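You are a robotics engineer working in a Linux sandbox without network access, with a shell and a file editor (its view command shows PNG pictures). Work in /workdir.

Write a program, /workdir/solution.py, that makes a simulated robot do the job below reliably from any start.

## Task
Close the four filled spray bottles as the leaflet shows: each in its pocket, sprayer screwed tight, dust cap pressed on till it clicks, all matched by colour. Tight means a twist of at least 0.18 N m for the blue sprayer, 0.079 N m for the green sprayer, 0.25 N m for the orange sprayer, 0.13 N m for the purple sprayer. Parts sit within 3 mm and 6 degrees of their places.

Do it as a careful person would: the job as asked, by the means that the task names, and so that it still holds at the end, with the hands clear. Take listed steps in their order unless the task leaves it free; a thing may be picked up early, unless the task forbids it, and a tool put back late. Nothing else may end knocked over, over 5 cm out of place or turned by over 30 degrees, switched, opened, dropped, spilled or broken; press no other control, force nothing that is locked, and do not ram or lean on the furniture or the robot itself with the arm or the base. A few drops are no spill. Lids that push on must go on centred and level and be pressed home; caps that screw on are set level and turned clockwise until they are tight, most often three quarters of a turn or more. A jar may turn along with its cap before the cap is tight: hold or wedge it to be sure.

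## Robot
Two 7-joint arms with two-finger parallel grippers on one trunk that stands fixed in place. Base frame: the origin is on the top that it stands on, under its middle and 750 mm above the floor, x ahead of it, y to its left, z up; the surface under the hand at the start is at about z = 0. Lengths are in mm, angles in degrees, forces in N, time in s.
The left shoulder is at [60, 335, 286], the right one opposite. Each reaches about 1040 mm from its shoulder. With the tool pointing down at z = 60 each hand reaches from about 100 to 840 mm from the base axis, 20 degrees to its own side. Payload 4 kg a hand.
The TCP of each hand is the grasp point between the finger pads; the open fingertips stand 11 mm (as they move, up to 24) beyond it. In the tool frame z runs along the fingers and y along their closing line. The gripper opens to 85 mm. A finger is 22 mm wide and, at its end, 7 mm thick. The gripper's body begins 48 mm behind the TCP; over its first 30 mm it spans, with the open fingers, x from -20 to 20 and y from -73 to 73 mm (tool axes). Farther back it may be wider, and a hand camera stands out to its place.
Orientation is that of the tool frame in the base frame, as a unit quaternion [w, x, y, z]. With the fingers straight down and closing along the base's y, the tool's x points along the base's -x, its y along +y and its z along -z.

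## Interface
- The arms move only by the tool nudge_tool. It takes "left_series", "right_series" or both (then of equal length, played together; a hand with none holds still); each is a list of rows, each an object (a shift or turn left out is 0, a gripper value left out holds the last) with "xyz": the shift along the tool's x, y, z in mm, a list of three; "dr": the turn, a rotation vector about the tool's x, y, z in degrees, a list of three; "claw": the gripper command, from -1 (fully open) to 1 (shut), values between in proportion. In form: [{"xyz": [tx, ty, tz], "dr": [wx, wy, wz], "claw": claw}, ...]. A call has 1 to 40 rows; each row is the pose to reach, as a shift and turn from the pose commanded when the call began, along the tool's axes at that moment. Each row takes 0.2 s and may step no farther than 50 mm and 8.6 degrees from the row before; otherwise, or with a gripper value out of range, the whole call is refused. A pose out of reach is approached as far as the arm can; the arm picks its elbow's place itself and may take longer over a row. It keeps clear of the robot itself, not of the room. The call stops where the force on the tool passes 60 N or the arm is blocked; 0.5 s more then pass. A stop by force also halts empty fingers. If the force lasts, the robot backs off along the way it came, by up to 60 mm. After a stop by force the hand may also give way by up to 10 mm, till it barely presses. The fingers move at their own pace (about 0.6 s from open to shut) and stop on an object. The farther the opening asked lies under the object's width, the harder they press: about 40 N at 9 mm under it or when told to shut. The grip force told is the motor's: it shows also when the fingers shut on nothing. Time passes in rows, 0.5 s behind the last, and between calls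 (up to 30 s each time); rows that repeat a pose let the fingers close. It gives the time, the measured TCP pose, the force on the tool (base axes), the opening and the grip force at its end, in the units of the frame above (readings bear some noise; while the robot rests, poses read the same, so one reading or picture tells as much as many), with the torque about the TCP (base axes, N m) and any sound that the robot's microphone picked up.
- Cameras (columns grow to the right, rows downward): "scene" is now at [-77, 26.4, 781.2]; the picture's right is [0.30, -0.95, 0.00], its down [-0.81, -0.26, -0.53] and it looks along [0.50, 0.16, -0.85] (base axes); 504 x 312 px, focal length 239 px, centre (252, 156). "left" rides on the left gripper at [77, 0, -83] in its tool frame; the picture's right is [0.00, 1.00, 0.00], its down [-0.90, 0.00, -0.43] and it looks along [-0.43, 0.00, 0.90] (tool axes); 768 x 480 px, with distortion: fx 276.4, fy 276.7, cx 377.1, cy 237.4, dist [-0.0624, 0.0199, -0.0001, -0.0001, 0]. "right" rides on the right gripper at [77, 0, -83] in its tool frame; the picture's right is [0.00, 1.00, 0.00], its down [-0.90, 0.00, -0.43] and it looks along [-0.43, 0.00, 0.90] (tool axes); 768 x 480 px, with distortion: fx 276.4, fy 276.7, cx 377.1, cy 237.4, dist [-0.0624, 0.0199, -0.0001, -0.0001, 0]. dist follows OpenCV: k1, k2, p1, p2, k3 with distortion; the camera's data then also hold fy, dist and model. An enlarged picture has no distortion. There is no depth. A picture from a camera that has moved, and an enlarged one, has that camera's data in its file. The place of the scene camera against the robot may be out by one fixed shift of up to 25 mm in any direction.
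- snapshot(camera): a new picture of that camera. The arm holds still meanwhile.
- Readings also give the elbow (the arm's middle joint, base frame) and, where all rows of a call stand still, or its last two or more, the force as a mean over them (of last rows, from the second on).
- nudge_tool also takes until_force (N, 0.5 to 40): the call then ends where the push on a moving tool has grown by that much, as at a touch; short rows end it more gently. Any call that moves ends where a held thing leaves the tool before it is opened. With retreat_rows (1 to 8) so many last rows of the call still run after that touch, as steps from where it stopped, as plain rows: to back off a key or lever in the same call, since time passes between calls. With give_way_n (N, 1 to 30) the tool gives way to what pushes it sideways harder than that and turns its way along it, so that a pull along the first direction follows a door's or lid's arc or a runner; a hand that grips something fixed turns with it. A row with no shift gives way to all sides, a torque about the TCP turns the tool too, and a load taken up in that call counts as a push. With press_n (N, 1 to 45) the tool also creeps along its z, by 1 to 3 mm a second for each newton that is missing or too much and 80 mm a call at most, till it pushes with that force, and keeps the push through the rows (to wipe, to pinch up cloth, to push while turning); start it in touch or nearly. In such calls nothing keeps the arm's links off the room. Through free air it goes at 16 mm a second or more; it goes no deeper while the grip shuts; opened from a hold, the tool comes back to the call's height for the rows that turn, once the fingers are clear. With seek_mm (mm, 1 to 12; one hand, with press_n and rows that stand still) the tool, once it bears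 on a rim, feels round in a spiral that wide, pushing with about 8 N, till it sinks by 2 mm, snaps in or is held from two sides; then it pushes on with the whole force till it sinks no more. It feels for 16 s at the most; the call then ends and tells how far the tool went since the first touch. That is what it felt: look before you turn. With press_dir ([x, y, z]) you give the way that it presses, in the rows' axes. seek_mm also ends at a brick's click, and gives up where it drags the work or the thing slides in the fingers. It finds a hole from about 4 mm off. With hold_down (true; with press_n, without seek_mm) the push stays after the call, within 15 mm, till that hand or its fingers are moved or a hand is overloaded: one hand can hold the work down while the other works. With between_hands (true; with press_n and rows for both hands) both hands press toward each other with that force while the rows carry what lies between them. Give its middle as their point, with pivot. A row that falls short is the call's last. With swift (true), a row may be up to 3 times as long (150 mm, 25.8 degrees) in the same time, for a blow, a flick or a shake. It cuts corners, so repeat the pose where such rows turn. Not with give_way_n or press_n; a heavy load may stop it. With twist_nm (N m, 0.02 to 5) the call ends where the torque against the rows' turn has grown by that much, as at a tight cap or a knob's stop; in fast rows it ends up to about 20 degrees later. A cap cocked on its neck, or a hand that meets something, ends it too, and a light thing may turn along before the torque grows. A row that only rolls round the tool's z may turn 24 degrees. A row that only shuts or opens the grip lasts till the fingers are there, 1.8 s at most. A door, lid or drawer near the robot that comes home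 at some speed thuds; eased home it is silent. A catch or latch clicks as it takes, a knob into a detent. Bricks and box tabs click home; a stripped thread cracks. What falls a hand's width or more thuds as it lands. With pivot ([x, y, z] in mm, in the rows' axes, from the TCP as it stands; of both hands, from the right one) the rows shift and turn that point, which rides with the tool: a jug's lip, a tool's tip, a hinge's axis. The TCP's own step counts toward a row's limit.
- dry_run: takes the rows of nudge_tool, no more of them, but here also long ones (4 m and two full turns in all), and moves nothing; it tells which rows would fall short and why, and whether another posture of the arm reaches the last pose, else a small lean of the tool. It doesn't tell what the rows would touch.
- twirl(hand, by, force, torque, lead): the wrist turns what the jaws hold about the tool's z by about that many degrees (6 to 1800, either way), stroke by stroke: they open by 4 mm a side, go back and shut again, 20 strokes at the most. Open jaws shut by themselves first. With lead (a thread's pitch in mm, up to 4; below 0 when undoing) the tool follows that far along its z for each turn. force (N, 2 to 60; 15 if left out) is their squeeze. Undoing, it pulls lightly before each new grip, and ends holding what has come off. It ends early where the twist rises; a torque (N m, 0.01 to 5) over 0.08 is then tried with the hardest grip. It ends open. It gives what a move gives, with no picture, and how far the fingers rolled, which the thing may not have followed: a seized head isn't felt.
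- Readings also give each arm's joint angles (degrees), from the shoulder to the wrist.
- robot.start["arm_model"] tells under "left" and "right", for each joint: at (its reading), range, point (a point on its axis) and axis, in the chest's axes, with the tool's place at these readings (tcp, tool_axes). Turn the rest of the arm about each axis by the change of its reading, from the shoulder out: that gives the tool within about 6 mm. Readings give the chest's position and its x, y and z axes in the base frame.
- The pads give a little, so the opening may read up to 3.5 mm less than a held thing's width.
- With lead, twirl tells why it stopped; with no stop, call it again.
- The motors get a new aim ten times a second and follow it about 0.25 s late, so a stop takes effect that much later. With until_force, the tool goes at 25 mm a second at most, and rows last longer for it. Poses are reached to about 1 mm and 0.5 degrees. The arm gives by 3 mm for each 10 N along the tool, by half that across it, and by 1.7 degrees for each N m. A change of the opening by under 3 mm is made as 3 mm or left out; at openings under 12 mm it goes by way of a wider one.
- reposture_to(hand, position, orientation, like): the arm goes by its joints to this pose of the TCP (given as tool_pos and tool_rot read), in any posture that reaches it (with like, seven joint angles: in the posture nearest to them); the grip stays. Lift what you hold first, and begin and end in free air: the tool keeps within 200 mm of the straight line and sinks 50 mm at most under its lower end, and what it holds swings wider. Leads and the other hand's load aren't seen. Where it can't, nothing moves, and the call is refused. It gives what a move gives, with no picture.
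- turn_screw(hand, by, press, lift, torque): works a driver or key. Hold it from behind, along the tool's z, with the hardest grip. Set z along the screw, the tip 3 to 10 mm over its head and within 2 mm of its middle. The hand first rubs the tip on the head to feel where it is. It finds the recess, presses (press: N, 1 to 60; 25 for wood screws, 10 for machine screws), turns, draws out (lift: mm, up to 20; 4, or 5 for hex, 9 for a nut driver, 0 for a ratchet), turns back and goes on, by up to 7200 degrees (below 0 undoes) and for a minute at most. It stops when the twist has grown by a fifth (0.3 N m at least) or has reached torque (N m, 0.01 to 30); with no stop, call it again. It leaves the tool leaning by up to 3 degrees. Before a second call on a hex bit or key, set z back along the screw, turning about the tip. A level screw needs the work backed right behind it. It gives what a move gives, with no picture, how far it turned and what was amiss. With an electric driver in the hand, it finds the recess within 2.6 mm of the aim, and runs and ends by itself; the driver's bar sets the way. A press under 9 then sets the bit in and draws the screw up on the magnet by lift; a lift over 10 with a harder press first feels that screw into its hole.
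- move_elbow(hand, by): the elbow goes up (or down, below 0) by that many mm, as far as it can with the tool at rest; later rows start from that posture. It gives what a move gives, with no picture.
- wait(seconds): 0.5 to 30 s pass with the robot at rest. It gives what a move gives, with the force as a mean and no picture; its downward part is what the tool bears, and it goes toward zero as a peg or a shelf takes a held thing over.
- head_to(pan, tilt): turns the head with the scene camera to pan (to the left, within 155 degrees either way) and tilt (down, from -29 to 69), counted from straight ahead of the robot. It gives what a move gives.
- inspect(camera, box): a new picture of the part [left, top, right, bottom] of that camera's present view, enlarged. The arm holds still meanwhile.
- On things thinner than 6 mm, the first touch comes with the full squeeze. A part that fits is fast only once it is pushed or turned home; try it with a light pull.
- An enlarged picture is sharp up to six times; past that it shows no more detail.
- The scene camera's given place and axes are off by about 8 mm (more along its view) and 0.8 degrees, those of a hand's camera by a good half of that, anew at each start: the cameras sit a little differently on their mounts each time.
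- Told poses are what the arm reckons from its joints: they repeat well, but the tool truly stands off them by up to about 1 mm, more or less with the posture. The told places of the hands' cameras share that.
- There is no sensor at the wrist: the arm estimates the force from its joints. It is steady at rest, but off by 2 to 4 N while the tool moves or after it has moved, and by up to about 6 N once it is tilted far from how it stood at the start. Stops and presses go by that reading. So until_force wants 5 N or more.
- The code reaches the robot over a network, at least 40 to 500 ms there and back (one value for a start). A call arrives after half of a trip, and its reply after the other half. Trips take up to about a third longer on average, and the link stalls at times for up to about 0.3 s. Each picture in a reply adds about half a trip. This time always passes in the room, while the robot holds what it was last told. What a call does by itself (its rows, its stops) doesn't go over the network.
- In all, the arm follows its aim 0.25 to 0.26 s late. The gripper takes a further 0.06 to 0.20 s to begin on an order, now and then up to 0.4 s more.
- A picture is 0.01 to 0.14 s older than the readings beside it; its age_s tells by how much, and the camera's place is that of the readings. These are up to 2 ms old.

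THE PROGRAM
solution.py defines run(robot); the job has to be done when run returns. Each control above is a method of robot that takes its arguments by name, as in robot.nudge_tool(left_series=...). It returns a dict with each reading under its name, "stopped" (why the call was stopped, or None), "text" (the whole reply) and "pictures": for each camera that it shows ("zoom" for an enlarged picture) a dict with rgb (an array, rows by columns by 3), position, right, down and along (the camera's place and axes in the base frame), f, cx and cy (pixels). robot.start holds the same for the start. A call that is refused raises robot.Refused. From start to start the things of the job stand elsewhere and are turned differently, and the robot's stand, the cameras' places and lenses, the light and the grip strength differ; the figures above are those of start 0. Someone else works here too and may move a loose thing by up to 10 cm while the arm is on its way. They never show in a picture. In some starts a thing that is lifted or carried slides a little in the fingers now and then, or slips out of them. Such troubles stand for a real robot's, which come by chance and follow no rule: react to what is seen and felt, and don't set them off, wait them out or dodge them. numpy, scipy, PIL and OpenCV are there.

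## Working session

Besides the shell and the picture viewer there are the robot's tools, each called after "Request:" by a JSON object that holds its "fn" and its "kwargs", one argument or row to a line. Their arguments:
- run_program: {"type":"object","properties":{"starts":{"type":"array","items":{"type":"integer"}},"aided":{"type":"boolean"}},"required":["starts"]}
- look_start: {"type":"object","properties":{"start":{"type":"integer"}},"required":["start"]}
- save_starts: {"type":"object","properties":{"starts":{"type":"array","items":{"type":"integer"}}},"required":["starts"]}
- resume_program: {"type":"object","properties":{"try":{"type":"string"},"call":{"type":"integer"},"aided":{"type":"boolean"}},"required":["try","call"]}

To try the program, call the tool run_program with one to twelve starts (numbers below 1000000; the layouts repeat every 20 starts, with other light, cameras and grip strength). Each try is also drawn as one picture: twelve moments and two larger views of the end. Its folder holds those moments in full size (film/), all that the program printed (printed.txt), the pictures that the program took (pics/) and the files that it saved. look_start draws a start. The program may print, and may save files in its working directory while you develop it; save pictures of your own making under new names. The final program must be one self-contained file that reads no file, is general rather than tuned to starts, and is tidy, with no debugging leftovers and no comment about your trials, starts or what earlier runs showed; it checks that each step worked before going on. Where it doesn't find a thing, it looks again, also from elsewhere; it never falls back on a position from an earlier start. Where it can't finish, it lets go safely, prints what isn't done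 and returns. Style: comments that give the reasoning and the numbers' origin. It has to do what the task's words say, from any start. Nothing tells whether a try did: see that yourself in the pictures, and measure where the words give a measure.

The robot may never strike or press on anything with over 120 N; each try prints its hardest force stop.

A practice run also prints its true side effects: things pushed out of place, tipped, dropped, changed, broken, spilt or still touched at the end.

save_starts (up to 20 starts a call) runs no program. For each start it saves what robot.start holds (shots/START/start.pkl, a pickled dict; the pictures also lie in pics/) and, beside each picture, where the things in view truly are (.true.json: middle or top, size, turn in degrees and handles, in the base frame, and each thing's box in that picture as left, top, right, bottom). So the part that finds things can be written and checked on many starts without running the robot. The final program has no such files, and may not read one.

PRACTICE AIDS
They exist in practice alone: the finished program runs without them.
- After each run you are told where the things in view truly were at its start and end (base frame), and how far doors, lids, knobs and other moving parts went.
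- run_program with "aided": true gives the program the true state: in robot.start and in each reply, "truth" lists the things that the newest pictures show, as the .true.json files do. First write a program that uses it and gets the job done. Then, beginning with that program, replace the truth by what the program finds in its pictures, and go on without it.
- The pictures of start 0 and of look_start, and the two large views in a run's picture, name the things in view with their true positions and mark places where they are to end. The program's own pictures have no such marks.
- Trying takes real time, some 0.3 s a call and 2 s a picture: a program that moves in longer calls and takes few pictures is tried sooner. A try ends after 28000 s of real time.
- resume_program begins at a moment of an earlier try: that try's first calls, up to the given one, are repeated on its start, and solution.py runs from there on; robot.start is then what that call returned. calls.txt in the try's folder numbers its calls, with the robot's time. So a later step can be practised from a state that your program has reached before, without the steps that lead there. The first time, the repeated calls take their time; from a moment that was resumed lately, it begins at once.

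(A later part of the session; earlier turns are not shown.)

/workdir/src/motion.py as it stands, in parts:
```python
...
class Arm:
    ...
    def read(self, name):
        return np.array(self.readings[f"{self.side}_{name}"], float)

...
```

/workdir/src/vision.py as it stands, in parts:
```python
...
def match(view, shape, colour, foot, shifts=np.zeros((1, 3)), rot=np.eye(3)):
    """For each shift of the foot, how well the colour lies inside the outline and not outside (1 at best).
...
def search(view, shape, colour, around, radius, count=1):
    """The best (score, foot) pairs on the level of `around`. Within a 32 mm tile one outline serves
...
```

```bash
cd /workdir; grep -n -B22 -A12 "SETBACK" runs/028_start114/log.txt | cut -c1-200 | sed -n 1,60p; echo ......; grep -n -B18 -A3 "collar would not" runs/028_start114/log.txt | cut -c1-200
```

```text
100-  [157] r n17 {'until_force': 6.0} [258.0, 180.6, 69.8] h45 l0 j [85, 48, 29, 84, -27, 55, -3] F [-0.9, 1.6, 3.5] Tz 0.18 w 38.1 34.0 ey -15 ['TOUCH']
101-HOP bottle green 7.9
102-  [159] r n1  [258.0, 180.6, 69.7] h45 l0 j [85, 48, 29, 84, -27, 55, -3] F [-0.4, 2.2, 3.1] Tz 0.17 w 54.0 0.0 ey -15 
103-  [160] r n3  [258.2, 180.2, 129.5] h45 l-0 j [86, 44, 31, 81, -24, 62, -6] F [0.2, -0.1, 0.8] Tz 0.03 w 54.0 0.1 ey -39 
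104-  [162] r n4  [283.2, 204.7, 150.1] h45 l0 j [82, 46, 30, 71, -23, 69, -6] F [-1.3, 1.0, 1.0] Tz -0.11 w 54.0 0.0 ey -28 
105-PIC 21 confirm
106-FIND bottle green [259.1 180.2   8. ] 0.93 err [nan nan nan]
107-  [165] r n7  [228.2, 39.8, 150.3] h90 l-0 j [82, 25, 22, 109, -12, 49, 37] F [-1.6, 1.7, 1.6] Tz 0.06 w 57.3 0.1 ey -155 
108-  [167] r n3  [228.2, 38.7, 141.1] h90 l0 j [81, 26, 22, 109, -12, 48, 37] F [-1.9, 0.7, 2.4] Tz -0.01 w 57.3 0.1 ey -147 
109-PIC 22 take
110-FIND bottle orange [228.2  -5.5   4. ] 0.94 err [nan nan nan]
111-  [169] r n4  [228.3, -5.2, 126.2] h90 l-0 j [78, 23, 21, 118, -12, 41, 40] F [0.4, 1.7, 0.6] Tz -0.02 w 57.3 0.1 ey -168 
112-  [173] r n8 {'until_force': 8.0} [228.4, -6.0, 65.2] h90 l0 j [75, 31, 18, 121, -18, 30, 46] F [0.4, 0.6, 2.8] Tz 0.14 w 57.3 0.1 ey -122 
113-  [175] r n1  [228.4, -5.8, 65.5] h90 l-0 j [75, 31, 18, 121, -18, 30, 46] F [0.6, 0.6, 2.9] Tz 0.15 w 38.1 35.0 ey -122 
114-PIC 23 take
115-INHAND bottle orange False 0.98 [ 0.2 -0.   0. ] err [nan nan nan]
116-  [178] r n5  [228.4, -5.9, 103.5] h90 l-0 j [77, 26, 20, 119, -14, 38, 43] F [0.5, 1.8, -0.6] Tz 0.0 w 33.6 17.5 ey -151 
117-PIC 24 fetch_bottle
118-INHAND bottle orange True 0.91 [-0.1  0.3 24.2] err [nan nan nan]
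119-FIND bottle purple
120-ROUTE orange [228.36  -5.49  17.78] [205.99 125.42  23.89] [183.62 256.33  30.  ]
121-  [182] r n17  [190.2, 210.9, 122.9] h53 l-0 j [93, 45, 30, 79, -23, 62, -6] F [-0.1, 1.0, 1.8] Tz 0.02 w 29.7 0.1 ey -30 ['stopped in row 13 (right hand): the held thing left the tool; the comman
122:SETBACK the orange bottle into its pocket stopped in row 13 (right hand): the held thing left the tool; the commanded pose is now the measured one
123-  [183] r n1  [190.4, 210.8, 122.6] h53 l-0 j [93, 45, 30, 79, -23, 62, -6] F [-0.3, 1.5, 1.5] Tz 0.02 w 43.5 0.1 ey -30 
124-  [185] r n5  [190.4, 211.3, 195.7] h53 l-0 j [93, 40, 31, 73, -20, 72, -9] F [-0.2, 1.0, -0.2] Tz 0.12 w 43.5 0.0 ey -55 
125-  [187] r n2  [190.3, 211.3, 195.4] h53 l-0 j [93, 40, 31, 73, -20, 72, -9] F [0.0, 1.0, 0.1] Tz 0.11 w 43.5 0.1 ey -55 
126-  [189] r n7  [270.9, 158.8, 199.3] h90 l-0 j [79, 36, 22, 78, -14, 68, 35] F [-0.7, 1.8, 0.7] Tz -0.01 w 85.2 0.0 ey -87 
127-PIC 25 look_from
128-FIND bottle orange [ 362.7 -224.6    0. ] 0.63 err [nan nan nan]
129-FIND bottle orange [ 361.4 -216.9    4. ] 0.63 err [nan nan nan]
130-FIND bottle orange [ 360.  -209.2    8. ] 0.64 err [nan nan nan]
131-FIND bottle orange
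132-  [194] r n2  [270.9, 158.8, 199.2] h90 l-0 j [79, 36, 22, 78, -14, 68, 34] F [-0.6, 2.0, 0.7] Tz -0.01 w 85.2 0.2 ey -87 
133-  [196] r n6  [201.8, 139.2, 200.8] h120 l0 j [83, 30, 16, 87, -9, 64, 55] F [0.9, 1.7, 1.5] Tz 0.02 w 85.2 0.1 ey -119 
134-PIC 26 look_from
135-FIND bottle orange [ 350.7 -228.2    0. ] 0.63 err [nan nan nan]
136-FIND bottle orange [ 347.9 -220.9    4. ] 0.63 err [nan nan nan]
137-FIND bottle orange [ 345.1 -213.6    8. ] 0.64 err [nan nan nan]
138-FIND bottle orange [ 330.  -173.4   30. ] 0.62 err [nan nan nan]
139-  [201] r n2  [201.5, 138.9, 200.6] h120 l0 j [83, 30, 16, 87, -9, 64, 54] F [1.3, 1.1, 0.7] Tz 0.08 w 85.2 0.1 ey -120 
140-  [204] r n12  [331.2, 118.7, 199.4] h50 l0 j [77, 36, 33, 80, -20, 69, 8] F [-2.1, -0.5, 1.8] Tz 0.14 w 85.2 0.1 ey -85 
141-PIC 27 look_from
142-FIND bottle orange [331.   10.5   0. ] 0.63 err [nan nan nan]
143-FIND bottle orange
144-FIND bottle orange
145-FIND bottle orange
146-  [208] r n2  [331.5, 118.6, 199.5] h50 l-0 j [78, 36, 33, 80, -20, 69, 7] F [-1.2, 0.7, 0.4] Tz 0.1 w 85.2 0.0 ey -85 
147-  [211] r n10  [298.9, 70.8, 199.9] h-14 l-0 j [92, 33, 52, 93, -28, 67, -47] F [1.2, 1.3, 1.2] Tz 0.07 w 85.2 0.0 ey -94 
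148-  [214] r n10  [271.7, 29.4, 200.2] h-70 l0 j [104, 34, 69, 103, -34, 68, -94] F [0.2, 2.2, 1.6] Tz 0.1 w 85.2 0.0 ey -96 
149-PIC 28 look_from
150-FIND bottle orange
151-FIND bottle orange
152-FIND bottle orange
153-FIND bottle orange
154:SETBACK the orange bottle into its pocket the bottle is nowhere to be seen standing
155-  [218] r n1  [271.6, 29.4, 200.2] h-70 l0 j [104, 34, 69, 103, -34, 68, -94] F [0.0, 2.2, 1.5] Tz 0.09 w 85.2 0.0 ey -96 
156-  [220] r n2  [271.4, 29.4, 200.3] h-70 l0 j [104, 34, 69, 103, -34, 67, -94] F [-0.6, 2.2, 1.4] Tz 0.08 w 85.2 0.0 ey -97 
157-  [221] r n2  [271.5, 29.4, 200.2] h-70 l0 j [104, 34, 69, 103, -34, 67, -94] F [-0.4, 2.1, 1.3] Tz 0.05 w 85.2 0.0 ey -97 
158-  [224] r n12  [271.5, 94.2, 199.6] h10 l0 j [92, 33, 45, 91, -24, 67, -32] F [-0.3, 0.8, 2.4] Tz 0.08 w 85.2 0.1 ey -98 
159-  [228] r n13  [270.7, 158.6, 200.6] h90 l-1 j [80, 36, 24, 79, -15, 68, 36] F [0.0, 0.8, 2.1] Tz 0.06 w 85.2 0.0 ey -87 
......
291-  [390] l n2  [261.0, 181.6, 126.3] h-38 l-0 j [-4, 16, -47, 135, 21, 35, -23] F [-3.6, 1.1, -1.3] Tz 0.03 w 21.9 36.1 ey 344 
292-  [392] l n3  [266.9, 177.0, 126.1] h-38 l10 j [2, 25, -45, 126, 21, 49, -24] F [-3.9, 0.9, 0.5] Tz -0.06 w 21.9 35.3 ey 333 
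293-  [393] l n3  [266.2, 176.9, 122.3] h-38 l10 j [2, 25, -45, 126, 22, 48, -24] F [-3.4, -0.2, -0.2] Tz -0.11 w 21.9 35.2 ey 331 
294-  [395] l n4  [264.6, 179.8, 122.7] h-38 l10 j [1, 25, -45, 126, 21, 48, -24] F [-3.0, -1.6, 2.0] Tz -0.1 w 21.9 35.6 ey 333 
295-  [397] l n6 {'until_force': 6.0} [264.0, 178.9, 122.0] h-38 l10 j [2, 25, -45, 126, 22, 48, -24] F [-3.5, 1.6, -1.7] Tz -0.02 w 21.9 35.6 ey 332 ['TOUCH']
296-HOOK green 0.0 95.6 0.1
297-  [399] l n3  [261.3, 183.5, 126.3] h-38 l0 j [-4, 16, -47, 135, 21, 36, -22] F [-3.9, 1.1, -1.4] Tz 0.12 w 21.9 35.3 ey 345 
298-  [400] l n3  [267.8, 177.9, 125.4] h-37 l10 j [2, 25, -45, 126, 21, 49, -24] F [-3.4, 1.8, -0.9] Tz 0.1 w 21.9 36.6 ey 332 
299-  [402] l n3  [267.1, 177.4, 122.5] h-37 l10 j [2, 25, -44, 126, 22, 48, -24] F [-3.8, 1.7, 2.2] Tz 0.05 w 21.9 35.8 ey 330 
300-  [404] l n5  [265.4, 179.6, 122.6] h-37 l10 j [2, 24, -44, 126, 21, 48, -24] F [-2.5, -0.8, 5.9] Tz 0.05 w 21.9 35.4 ey 332 
301-  [406] l n7 {'until_force': 6.0} [265.1, 179.4, 122.7] h-37 l10 j [2, 24, -44, 127, 21, 48, -24] F [-3.2, 1.4, 1.3] Tz -0.07 w 21.9 35.3 ey 332 ['TOUCH']
302-HOOK green 1.2 95.6 0.8
303-  [407] l n3  [260.5, 182.4, 125.2] h-37 l0 j [-2, 17, -46, 135, 21, 36, -23] F [-3.1, 2.2, -1.5] Tz 0.06 w 21.9 35.5 ey 342 
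304-  [409] l n3  [265.2, 174.8, 125.1] h-37 l10 j [2, 25, -44, 126, 21, 49, -24] F [-4.0, 2.1, -1.2] Tz 0.11 w 21.9 35.6 ey 330 
305-  [410] l n4  [266.2, 176.4, 122.2] h-38 l10 j [2, 25, -44, 126, 21, 48, -24] F [-5.3, 0.4, 1.0] Tz 0.04 w 21.9 35.9 ey 330 
306-  [412] l n5  [263.9, 177.5, 122.1] h-38 l9 j [2, 24, -44, 127, 21, 47, -24] F [-3.4, 0.2, 4.2] Tz 0.05 w 21.9 36.1 ey 330 
307-  [414] l n7 {'until_force': 6.0} [264.5, 178.0, 122.3] h-38 l10 j [2, 24, -44, 127, 21, 48, -24] F [-3.5, 2.4, 0.0] Tz 0.03 w 21.9 35.8 ey 330 ['TOUCH']
308-HOOK green -1.2 95.6 0.4
309:SETBACK the green sprayer onto its bottle the collar would not go over the neck
310-  [420] l n14  [260.5, 181.0, 244.7] h-38 l0 j [26, -3, -10, 122, 0, 62, 2] F [-2.7, 2.6, -3.4] Tz -0.04 w 21.9 35.6 ey 345 
311-  [424] l n14  [297.8, 406.8, 244.1] h-4 l-0 j [2, -4, 19, 123, 1, 61, 20] F [-3.5, 2.4, -0.9] Tz -0.04 w 21.9 35.5 ey 337 
312-  [429] l n20 {'until_force': 6.0} [297.8, 408.1, 154.4] h-4 l0 j [0, 6, 20, 134, -3, 40, 26] F [-2.8, 2.9, -0.3] Tz 0.12 w 21.9 35.8 ey 336 
```

View /workdir/runs/028_start114/film.png

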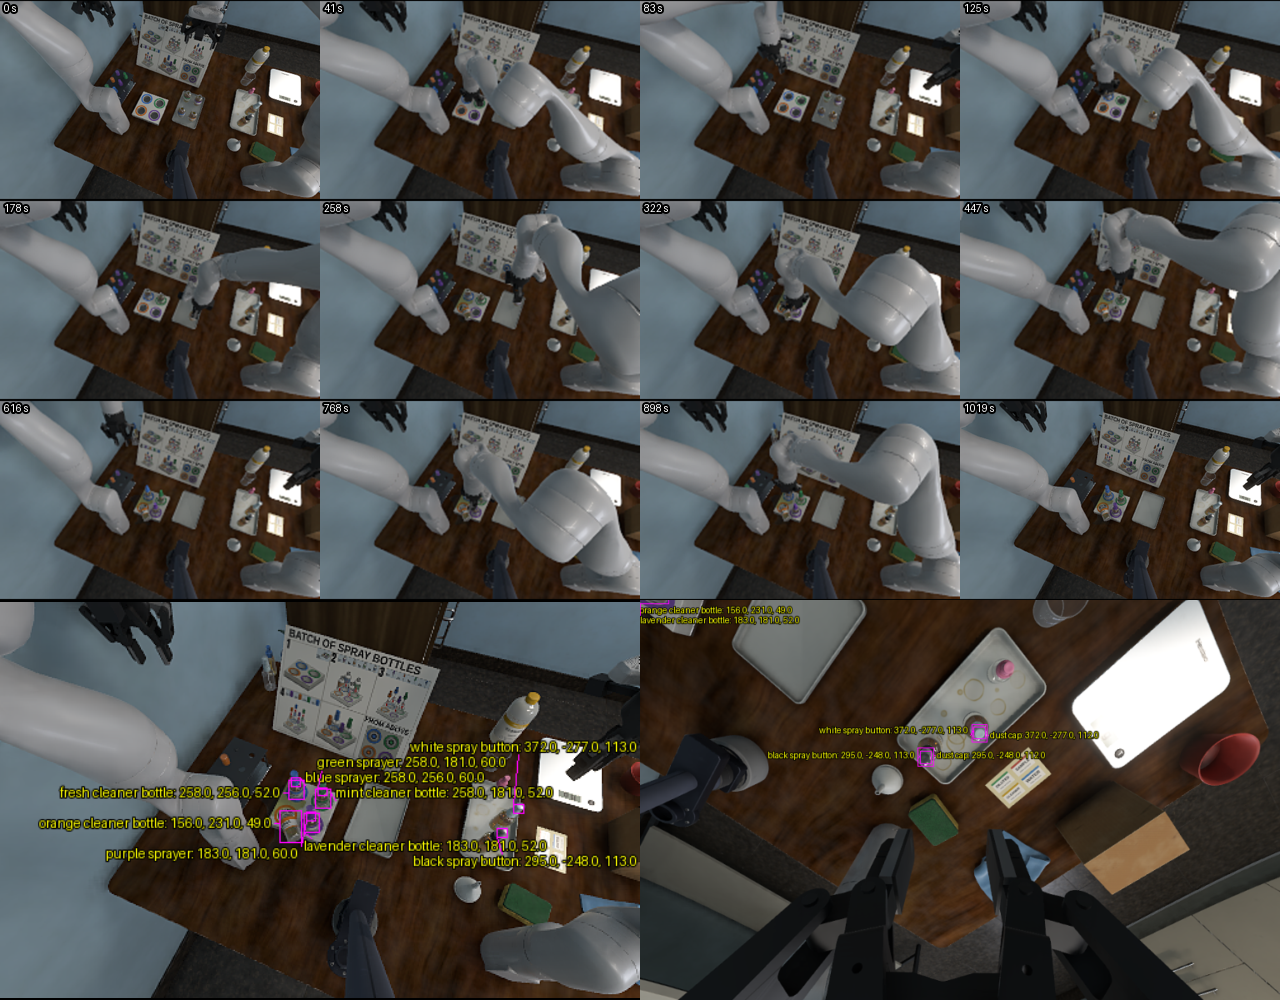

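```bash
cd /workdir/runs; python3 - <<'E'
import re,glob
for f in sorted(glob.glob('0[12]*_start*/log.txt')):
    L=open(f).read().split('\n')
    for i,l in enumerate(L):
        m=re.match(r'INHAND (\w+) (\w+) (\w+) ([\d.]+) \[(.*?)\]',l)
        if m:
            v=[float(x) for x in m.group(5).split()]
            if abs(v[2])>2 or abs(v[0])>3:
                prev=[x for x in L[max(0,i-6):i] if x.startswith('  [')]
                w=re.search(r' w ([\d.]+) ([\d.]+)',prev[-1]).groups() if prev else None
                print(f.split('/')[0],l[:70],w, L[i-1][:30])
E
```

```text
028_start114 INHAND bottle orange True 0.91 [-0.1  0.3 24.2] err [nan nan nan] ('33.6', '17.5') PIC 24 fetch_bottle
028_start115 INHAND bottle green True 0.82 [-0.1  0.1  3.2] err [nan nan nan] ('38.9', '36.0') PIC 19 fetch_bottle
028_start119 INHAND bottle blue True 1.0 [-0.3 -0.2  3.7] err [nan nan nan] ('37.5', '35.2') PIC 14 fetch_bottle
028_start119 INHAND bottle purple True 0.95 [-0.1  0.5  2.7] err [nan nan nan] ('37.5', '35.6') PIC 33 fetch_bottle
```

```bash
cd /workdir/runs; grep -h -B3 "left the tool\|slipped out" 0[12]*_start*/log.txt | grep -v "^--" | cut -c1-190 | head -90
```

```text
  [88] r n4  [216.4, 122.9, 132.6] h90 l-0 j [58, 35, -20, 94, 14, 53, 7] F [-0.1, 0.3, -0.9] Tz 0.04 w 60.0 
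  [91] r n8 {'until_force': 8} [215.9, 123.5, 65.6] h90 l0 j [60, 42, -17, 98, 16, 43, 5] F [0.2, 0.5, -0.4] Tz 0.15 w 60.0 
  [93] r n1  [216.0, 123.5, 65.9] h90 l0 j [60, 41, -17, 98, 16, 43, 5] F [-0.6, 1.7, 0.1] Tz -0.1 w 37.5 
  [95] r n7  [215.0, 123.8, 174.2] h90 l0 j [58, 32, -20, 91, 13, 59, 8] F [0.1, -0.3, 0.1] Tz 0.09 w 27.2 ['stopped in row 7 (right hand): the held thing left the tool; the commanded pose i
  [210] r n1  [422.6, 33.9, 66.1] h90 l-0 j [53, 43, 13, 91, -12, 47, 55] F [0.4, -0.5, 1.9] Tz 0.01 w 38.8 37.6 ey -103 
PIC 27 gripped_bottle_purple
INHAND bottle purple False 0.0 0.95 [0.  0.6 0. ] err [ 0.2 -1.2  0.2]
  [212] r n5  [422.4, 34.3, 104.1] h90 l0 j [54, 40, 14, 89, -10, 52, 54] F [0.2, 0.2, -0.6] Tz -0.1 w 29.5 0.1 ey -116 ['stopped in row 5 (right hand): the held thing left the tool; the com
SETBACK the {} bottle into its pocket purple stopped in row 5 (right hand): the held thing left the tool; the commanded pose is now the measured one
PIC 43 gripped_sprayer_purple
INHAND sprayer purple False 0.0 0.67 [-1.2 -0.3  0. ] err [-1.   0.9  0.2]
  [330] l n3  [358.7, 456.5, 144.3] h19 l-0 j [-29, 16, -7, 122, 3, 41, 1] F [0.4, -0.9, -0.6] Tz -0.01 w 22.0 44.3 ey 392 
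  [332] l n5  [357.2, 458.4, 188.7] h19 l-0 j [-30, 11, -7, 118, 2, 50, 3] F [-0.4, 0.5, -0.4] Tz 0.01 w 9.5 0.1 ey 376 ['stopped in row 5 (left hand): the held thing left the tool; the comm
SETBACK the {} sprayer onto its bottle purple stopped in row 5 (left hand): the held thing left the tool; the commanded pose is now the measured one
PIC 177 gripped_cap_purple
INHAND cap purple False 0.0 0.0 [0. 0. 0.] err [-19.8  -2.4 -19.8]
  [910] l n5  [186.4, 231.8, 184.6] h8 l12 j [-1, -2, -25, 136, -8, 56, -27] F [-0.4, -0.1, -0.2] Tz -0.42 w 16.8 18.3 ey 336 
  [912] l n8  [204.3, 231.9, 204.6] h-36 l12 j [4, 0, -29, 129, 0, 63, 2] F [-0.4, -0.2, 0.0] Tz -0.05 w 14.4 0.1 ey 336 ['stopped in row 8 (left hand): the held thing left the tool; the com
SETBACK the {} cap pressed on purple stopped in row 8 (left hand): the held thing left the tool; the commanded pose is now the measured one
  [88] r n1  [302.7, 59.7, 66.8] h90 l-0 j [70, 38, 18, 103, -17, 41, 47] F [1.5, 0.4, 1.7] Tz -0.09 w 38.7 34.0 ey -85 
PIC 12 gripped_bottle_blue
INHAND bottle blue False 0.0 0.95 [0.1 0.8 0. ] err [ 1.6 -0.5  0.2]
  [90] r n5  [302.3, 59.2, 104.5] h90 l0 j [70, 35, 19, 101, -15, 47, 46] F [1.0, -0.5, 0.2] Tz -0.08 w 28.0 0.4 ey -105 ['stopped in row 5 (right hand): the held thing left the tool; the co
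SETBACK the blue bottle into its pocket stopped in row 5 (right hand): the held thing left the tool; the commanded pose is now the measured one
  [147] r n1  [310.8, 72.7, 66.3] h90 l-0 j [60, 39, 3, 100, -3, 41, 35] F [0.7, 1.4, 0.0] Tz 0.18 w 38.4 42.7 ey -102 
PIC 17 gripped_bottle_orange
INHAND bottle orange False 0.0 0.91 [-0.3 -0.4 -0. ] err [-0.4 -0.8  0.2]
  [150] r n5  [311.1, 72.7, 104.6] h90 l-0 j [60, 35, 3, 98, -2, 47, 34] F [0.1, 1.5, 0.3] Tz -0.02 w 27.7 0.2 ey -121 ['stopped in row 5 (right hand): the held thing left the tool; the comm
SETBACK the orange bottle into its pocket stopped in row 5 (right hand): the held thing left the tool; the commanded pose is now the measured one
  [183] r n1  [303.5, 74.0, 69.2] h90 l-0 j [60, 39, 2, 100, -2, 41, 33] F [-1.0, 0.9, 0.0] Tz 0.11 w 38.1 43.3 ey -104 
PIC 22 gripped_bottle_orange
INHAND bottle orange False 0.0 0.7 [-0.1 -0.2 -0. ] err [0.4 2.2 4.2]
  [185] r n4  [303.8, 73.7, 103.4] h90 l-0 j [60, 35, 2, 98, -2, 47, 33] F [0.3, 2.0, 0.0] Tz -0.02 w 29.7 0.2 ey -122 ['stopped in row 4 (right hand): the held thing left the tool; the comm
SETBACK the orange bottle into its pocket stopped in row 4 (right hand): the held thing left the tool; the commanded pose is now the measured one
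PIC 28 lifted_bottle_purple
INHAND bottle purple True (np.float64(0.4), np.float64(0.0), np.float64(0.98)) 0.98 [-0.2 -0.3  0. ] err [ 0.6 -0.5 -0.2]
  [156] r n5  [425.9, 8.5, 173.5] h90 l0 j [54, 33, 18, 88, -11, 61, 57] F [1.8, -0.3, -2.4] Tz -0.01 w 38.8 35.3 ey -146 
  [159] r n13  [285.1, 160.5, 173.0] h51 l0 j [81, 39, 28, 79, -19, 67, 0] F [2.6, -1.5, -0.6] Tz -0.09 w 28.1 0.0 ey -65 ['stopped in row 11 (right hand): the held thing left the tool; the 
SETBACK the purple bottle into its pocket stopped in row 11 (right hand): the held thing left the tool; the commanded pose is now the measured one
INHAND bottle orange True 0.91 [-0.1  0.3 24.2] err [nan nan nan]
FIND bottle purple
ROUTE orange [228.36  -5.49  17.78] [205.99 125.42  23.89] [183.62 256.33  30.  ]
  [182] r n17  [190.2, 210.9, 122.9] h53 l-0 j [93, 45, 30, 79, -23, 62, -6] F [-0.1, 1.0, 1.8] Tz 0.02 w 29.7 0.1 ey -30 ['stopped in row 13 (right hand): the held thing left the tool; the 
SETBACK the orange bottle into its pocket stopped in row 13 (right hand): the held thing left the tool; the commanded pose is now the measured one
  [108] r n1  [338.9, 33.0, 65.7] h90 l0 j [63, 38, 16, 103, -15, 41, 51] F [0.3, 1.1, 1.0] Tz 0.16 w 38.9 39.4 ey -99 
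PIC 17 take
INHAND bottle green False 0.84 [-0.4 -0.9  0. ] err [nan nan nan]
  [110] r n5  [339.0, 33.1, 104.5] h90 l-0 j [64, 34, 17, 101, -13, 46, 49] F [-1.4, 1.4, -0.4] Tz 0.05 w 28.0 0.3 ey -119 ['stopped in row 5 (right hand): the held thing left the tool; the 
SETBACK the green bottle into its pocket stopped in row 5 (right hand): the held thing left the tool; the commanded pose is now the measured one
```

```bash
cd /workdir; cat src/motion.py
```

```text
"""Close four spray bottles: each into its pocket, its sprayer screwed tight, its dust cap clicked on.

The leaflet's order is kept: the bottles, then the sprayers, then the caps. Parts are found by
laying the outline of their shape over the pictures of the hand cameras, and are measured again
in the fingers before they go in. Each step is checked by sight, touch or sound; after a setback
the hand puts back what it holds, looks again and starts that step anew.

Units are mm, degrees, N and N m, in the base frame. A part's "foot" is the middle of its lower
face (for a sprayer, that of its collar). Sizes of the parts are measured off the parts; those of
the arms and hands come from the robot's data.
"""
from contextlib import suppress
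from itertools import permutations

import cv2
import numpy as np
from scipy.ndimage import map_coordinates
from scipy.optimize import least_squares
from scipy.spatial.transform import Rotation

# ------------------------------------------------------------------------------------ geometry

UP = np.array([0.0, 0.0, 1.0])


def wrap(angle):
    return (angle + 180.0) % 360.0 - 180.0


def bearing(v):
    return float(np.degrees(np.arctan2(v[1], v[0])))


def toward(angle):
    return np.array([np.cos(np.radians(angle)), np.sin(np.radians(angle)), 0.0])


def at(xy, z):
    return np.array([xy[0], xy[1], z], float)


def span(a, b):
    """The level distance between two points."""
    return float(np.linalg.norm(np.asarray(a)[:2] - np.asarray(b)[:2]))


def gap(point, a, b):
    """The level distance of a point from the stretch between a and b."""
    way = (b - a)[:2]
    return span(point, a + (b - a) * np.clip((point - a)[:2] @ way / max(way @ way, 1e-6), 0.0, 1.0))


def grid(reach, pitch):
    """Level offsets that fill a square."""
    return np.mgrid[-reach:reach + 1:pitch, -reach:reach + 1:pitch, :1].reshape(3, -1).T.astype(float)


def frame(heading, lean=0.0, bank=0.0):
    """Axes of a tool that points down: camera toward `heading`, wrist leaned that way, one finger banked lower."""
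    return Rotation.from_euler("ZYX", [heading, lean, 180.0 + bank], degrees=True).as_matrix()


def angles(rot):
    """The heading, lean and bank of tool axes."""
    return wrap(Rotation.from_matrix(rot).as_euler("ZYX", degrees=True) - (0.0, 0.0, 180.0))


def tipping(lean):
    """The turn that tips the vertical toward the level vector `lean`, by its length in degrees."""
    return Rotation.from_rotvec(np.cross(UP, lean), degrees=True).as_matrix()


# ---------------------------------------------------------------------------------------- arms

SHOULDER = {"left": np.array([60.0, 335.0, 286.0]), "right": np.array([60.0, -335.0, 286.0])}
WRIST = 310.0  # from the wrist joint to the TCP
FOLDED = 243.0  # from the shoulder to the wrist joint with the elbow fully bent
TIP = 23.5  # from the TCP to the tips of nearly shut fingers
TOUCH = 6.0  # a push that stands out from the 2 to 4 N by which the force reading drifts


class Setback(Exception):
    """A step went wrong; the message says how."""


def claw(width):
    """The gripper command for an opening; 85 mm is fully open."""
    return float(np.clip(1.0 - 2.0 * width / 85.0, -1.0, 1.0))


class Arm:
    """Moves one arm to poses in the base frame. Both arms share the latest readings."""

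    def __init__(self, robot, side, readings):
        self.robot, self.side, self.readings = robot, side, readings

    def read(self, name):
        return np.array(self.readings[f"{self.side}_{name}"], float)

    @property
    def pos(self):
        return self.read("tool_pos")

    @property
    def rot(self):
        return Rotation.from_quat(np.roll(self.read("tool_rot"), -1)).as_matrix()

    @property
    def width(self):
        return float(self.read("grip_width"))

    @property
    def twist(self):
        """The torque against a clockwise turn of the tool."""
        return float(-self.read("wrist_torque") @ self.rot[:, 2])

    @property
    def lean(self):
        return float(angles(self.rot)[1])

    @property
    def heading(self):
        """Unwrapped by the last joint, so that no turn between two headings runs into that joint's stop."""
        roll = self.read("joint angles")[6] * (1 if self.side == "right" else -1)
        near = bearing(self.pos - SHOULDER[self.side]) + roll
        return near + wrap(bearing(self.rot[:, 0]) - near)

    def play(self, rows, **options):
        """Run rows, and tell whether they ended at a touch that was asked for. Other stops are setbacks."""
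        try:
            reply = self.robot.nudge_tool(**{f"{self.side}_series": rows}, **options)
        except self.robot.Refused as why:
            raise Setback(f"a move was refused: {why}") from why
        self.readings.update(reply)
        LOG(self, rows, options, reply)  # dev
        self.readings["snapped"] |= "snap" in reply["text"]
        touched = "as much as was asked" in (reply["stopped"] or "")
        if reply["stopped"] and not touched:
            raise Setback(reply["stopped"])
        return touched

    def press(self, force, rows=5):
        self.play([{}] * rows, press_n=force)

    def ease_off(self):
        """A press leaves the commanded pose sunk into the work; a light one draws it back out."""
        self.press(2.0)

    def grip(self, width):
        self.play([{"claw": claw(width)}])
        return self.width

    def shift(self, by, rows=1, hold=0, **options):
        """Move by a vector in even rows, then stay for `hold` rows so that the arm catches up."""
        way = self.rot.T @ np.asarray(by, float)
        steps = list(range(1, rows + 1)) + [rows] * hold
        return self.play([{"xyz": (way * k / rows).tolist()} for k in steps], **options)

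    def raise_elbow(self):
        """Left to itself the elbow drifts sideways, toward the wall or the trunk: bring it back on top."""
        wrist = self.pos - WRIST * self.rot[:, 2] - SHOULDER[self.side]
        aside = (self.read("elbow") - SHOULDER[self.side]) @ toward(bearing(wrist) + 90.0)
        if abs(aside) > 70.0:
            with suppress(self.robot.Refused):
                self.readings.update(self.robot.move_elbow(hand=self.side, by=100))

    def go(self, pos, heading=None, lean=None, bank=0.0, width=None, step=40.0, hold=1, **options):
        """Go straight to a pose, `step` mm a row; a heading or lean left out is kept. Tells of a touch."""
        pos = np.asarray(pos, float)
        goal = np.array([self.heading if heading is None else heading, self.lean if lean is None else lean, bank])
        while True:
            far = np.linalg.norm(pos - self.pos) > 40.0 or abs(goal[0] - self.heading) > 30.0
            if far and self.side == "left":
                self.raise_elbow()
            p0, r0, a0 = self.pos, self.rot, np.array([self.heading, *angles(self.rot)[1:]])
            way, turn = np.linalg.norm(pos - p0), np.hypot(*(goal - a0)[:2]) + abs(bank - a0[2])
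            # A row may turn 8.6 degrees and a call may have 40 rows. Long turns go in pieces as well, and
            # so do moves with the left upper arm swung toward the wall, to tend the elbow in between.
            n = max(1, int(np.ceil(way / step)), int(np.ceil(turn / 7.5)))
            near_wall = self.side == "left" and self.read("joint angles")[0] < -25.0
            pieces = max(n / 36.0, turn / 100.0, way / 70.0 * near_wall)
            count = int(np.ceil(n / np.ceil(pieces)))
            rows = []
            for k in range(1, count + 1):
                dr = Rotation.from_matrix(r0.T @ frame(*(a0 + (goal - a0) * k / n))).as_rotvec(degrees=True)
                rows.append({"xyz": (r0.T @ (pos - p0) * k / n).tolist(), "dr": dr.tolist()})
                if width is not None:
                    rows[-1]["claw"] = claw(width)
            touched = self.play(rows + rows[-1:] * (hold if count == n else 1), **options)
            if count == n or touched:
                return touched
```

```bash
cd /workdir/runs; grep -h "HOOK\|SETBACK\|^CAP" 028_start123/log.txt 028_start119/log.txt | cut -c1-160; echo; grep -B32 "HOOK green 0.0" 028_start114/log.txt | cut -c1-180 | head -50; cat 028_start119/printed.txt | tail -5; ls 028_start119 | grep -v pkl
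```

```text
HOOK green 0.0 96.4 -7.7
HOOK purple 0.0 93.8 -1.4
HOOK purple 1.2 93.8 0.4
HOOK purple -1.2 93.8 -0.1
SETBACK the purple sprayer onto its bottle the collar would not go over the neck
HOOK purple 0.0 94.6 -7.8
HOOK blue 0.0 96.2 -7.3
CAP purple True None
CAP orange True None
CAP green True None
CAP blue True None
SETBACK the green bottle into its pocket stopped in row 5 (right hand): the held thing left the tool; the commanded pose is now the measured one
HOOK green 0.0 96.3 -7.7
HOOK purple 0.0 96.3 -7.4
HOOK orange 0.0 96.1 -7.5
CAP purple True None
CAP orange True None
CAP green True None
CAP blue True None

FIND sprayer green [295.7 404.4  82. ] 0.98 err [nan nan nan]
  [357] l n3  [294.9, 404.6, 143.9] h-4 l0 j [-37, 9, -22, 134, 5, 38, 16] F [-4.0, 1.9, 0.6] Tz 0.02 w 38.4 0.0 ey 372 
  [360] l n5 {'until_force': 8.0} [295.4, 404.1, 108.9] h-4 l0 j [-36, 15, -22, 138, 11, 29, 9] F [-3.1, 1.3, -0.4] Tz 0.06 w 38.4 0.0 ey 398 
  [361] l n1  [295.5, 404.2, 109.0] h-4 l0 j [-36, 15, -22, 138, 11, 29, 9] F [-3.1, 1.2, -0.4] Tz 0.06 w 21.9 35.6 ey 398 
PIC 44 take
INHAND sprayer green False 0.75 [-0.6  0.1  0. ] err [nan nan nan]
  [364] l n4  [296.6, 404.1, 144.7] h-4 l0 j [-40, 9, -24, 134, 6, 38, 15] F [-3.2, 2.9, -1.4] Tz -0.07 w 21.9 35.9 ey 375 
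  [366] l n5  [295.7, 408.3, 189.5] h-4 l-0 j [-42, 2, -24, 129, 1, 49, 21] F [-4.4, 4.2, -2.7] Tz -0.08 w 21.9 35.9 ey 344 
  [367] l n4  [296.0, 404.1, 244.3] h-4 l-0 j [-42, -4, -23, 122, -2, 61, 24] F [-4.1, 2.7, -1.2] Tz 0.01 w 21.9 36.1 ey 315 
  [369] l n4  [284.7, 331.9, 244.3] h-15 l-0 j [-35, -8, -29, 125, -4, 62, 23] F [-5.0, 3.3, -1.5] Tz 0.01 w 21.9 35.4 ey 301 
  [371] l n3  [277.4, 283.3, 245.0] h-22 l-0 j [-30, -9, -35, 125, -6, 62, 20] F [-1.9, 5.7, -1.7] Tz 0.03 w 21.9 35.7 ey 303 
  [372] l n3  [270.5, 235.6, 244.6] h-30 l0 j [-28, -8, -44, 124, -6, 62, 17] F [-4.0, 5.7, -1.4] Tz 0.09 w 21.9 36.0 ey 309 
  [374] l n4  [263.7, 186.2, 244.5] h-38 l0 j [-22, -4, -53, 121, -3, 61, 8] F [-1.9, 4.6, -1.5] Tz 0.15 w 21.9 35.4 ey 325 
PIC 45 set_sprayer
INHAND sprayer green True 0.71 [-1.4 -0.5  0. ] err [nan nan nan]
RING green [258.7 181.6  30. ] 0.71 [-0.2  0.1  0. ]
  [376] l n5  [264.2, 185.5, 203.5] h-38 l0 j [-20, 3, -56, 126, 3, 52, 0] F [-3.4, 2.4, 1.1] Tz 0.01 w 21.9 35.5 ey 344 
  [378] l n4 {'until_force': 6.0} [264.2, 186.0, 187.8] h-38 l-0 j [-17, 6, -55, 128, 6, 48, -4] F [-2.9, 2.2, -0.9] Tz 0.0 w 21.9 36.6 ey 349 
  [381] l n7 {'until_force': 6.0} [259.8, 180.5, 157.1] h-38 l-0 j [-10, 11, -53, 132, 14, 42, -15] F [-2.6, 3.3, -0.6] Tz 0.04 w 21.9 35.3 ey 351 
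  [383] l n8 {'until_force': 6.0} [260.0, 180.7, 128.9] h-38 l-0 j [-4, 16, -48, 135, 21, 36, -23] F [-2.9, 2.5, -0.1] Tz 0.06 w 21.9 35.7 ey 345 
PIC 46 set_sprayer
INHAND sprayer green True 1.0 [ 0.1  0.3 -0. ] err [nan nan nan]
FIND bottle green [259.7 182.5   8. ] 0.88 err [nan nan nan]
  [386] l n3  [261.0, 180.9, 126.9] h-38 l0 j [-4, 17, -48, 135, 21, 36, -22] F [-3.4, 2.1, -0.2] Tz 0.0 w 21.9 35.3 ey 346 
  [387] l n3  [260.8, 181.6, 125.9] h-38 l-0 j [-3, 17, -48, 135, 22, 35, -23] F [-3.4, 1.5, -0.9] Tz 0.0 w 21.9 35.9 ey 344 
  [389] l n9 {'until_force': 6.0} [261.1, 181.6, 122.6] h-38 l-0 j [-3, 17, -47, 135, 22, 35, -24] F [-2.9, 2.4, 0.6] Tz 0.04 w 21.9 36.1 ey 343 ['TOUCH']
HOP sprayer green 95.6
  [390] l n2  [261.0, 181.6, 126.3] h-38 l-0 j [-4, 16, -47, 135, 21, 35, -23] F [-3.6, 1.1, -1.3] Tz 0.03 w 21.9 36.1 ey 344 
  [392] l n3  [266.9, 177.0, 126.1] h-38 l10 j [2, 25, -45, 126, 21, 49, -24] F [-3.9, 0.9, 0.5] Tz -0.06 w 21.9 35.3 ey 333 
  [393] l n3  [266.2, 176.9, 122.3] h-38 l10 j [2, 25, -45, 126, 22, 48, -24] F [-3.4, -0.2, -0.2] Tz -0.11 w 21.9 35.2 ey 331 
  [395] l n4  [264.6, 179.8, 122.7] h-38 l10 j [1, 25, -45, 126, 21, 48, -24] F [-3.0, -1.6, 2.0] Tz -0.1 w 21.9 35.6 ey 333 
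  [397] l n6 {'until_force': 6.0} [264.0, 178.9, 122.0] h-38 l10 j [2, 25, -45, 126, 22, 48, -24] F [-3.5, 1.6, -1.7] Tz -0.02 w 21.9 35.6 ey 332 ['TOUCH']
HOOK green 0.0 95.6 0.1
--
PIC 52 take
FIND sprayer green [298.  404.5  82. ] 0.97 err [nan nan nan]
  [481] l n3  [298.0, 403.8, 143.6] h-4 l0 j [-2, 8, 17, 135, -4, 38, 26] F [-2.9, 2.0, 0.6] Tz 0.11 w 38.4 0.0 ey 338 
  [483] l n5 {'until_force': 8.0} [298.3, 404.9, 109.0] h-4 l0 j [-5, 14, 16, 138, -8, 29, 31] F [-3.4, 1.9, 0.0] Tz 0.04 w 38.4 0.0 ey 344 
  [485] l n1  [298.5, 404.8, 109.1] h-4 l0 j [-4, 14, 16, 138, -7, 29, 30] F [-3.1, 2.0, 0.1] Tz 0.03 w 21.9 35.5 ey 342 
PIC 53 take
INHAND sprayer green False 0.75 [-1.  0.  0.] err [nan nan nan]
  [487] l n4  [298.7, 404.3, 144.9] h-4 l-0 j [-2, 8, 17, 135, -4, 38, 26] F [-4.4, 2.2, -3.7] Tz 0.01 w 21.9 35.8 ey 338 
  [489] l n5  [299.6, 407.8, 189.5] h-4 l-0 j [-2, 2, 17, 130, -1, 49, 24] F [-4.8, 2.8, -1.1] Tz -0.02 w 21.9 35.9 ey 336 
  [491] l n4  [299.4, 404.1, 245.4] h-4 l-0 j [0, -4, 16, 123, 2, 61, 19] F [-3.9, 1.7, -1.4] Tz -0.02 w 21.9 36.2 ey 335 
  [494] l n11  [263.3, 184.9, 245.3] h-38 l-0 j [22, -3, -13, 122, -1, 61, 4] F [-1.7, 3.8, -1.4] Tz -0.02 w 21.9 35.5 ey 345 
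PIC 54 set_sprayer
INHAND sprayer green True 0.71 [-0.4 -0.3  0. ] err [nan nan nan]
RING green [258.7 181.4  30. ] 0.7 [0.3 1.3 0. ]
  [497] l n5  [264.8, 185.4, 203.8] h-38 l0 j [22, 1, -13, 127, 0, 52, 4] F [-2.3, 3.2, 2.3] Tz 0.06 w 21.9 35.6 ey 333 
  [499] l n5 {'until_force': 6.0} [263.2, 185.6, 187.4] h-38 l0 j [22, 2, -13, 129, 1, 48, 2] F [-1.6, 2.4, 0.9] Tz 0.02 w 21.9 35.4 ey 329 
All four bottles are closed.
calls.txt
film
film.png
log.txt
pics
printed.txt
solution.py
```

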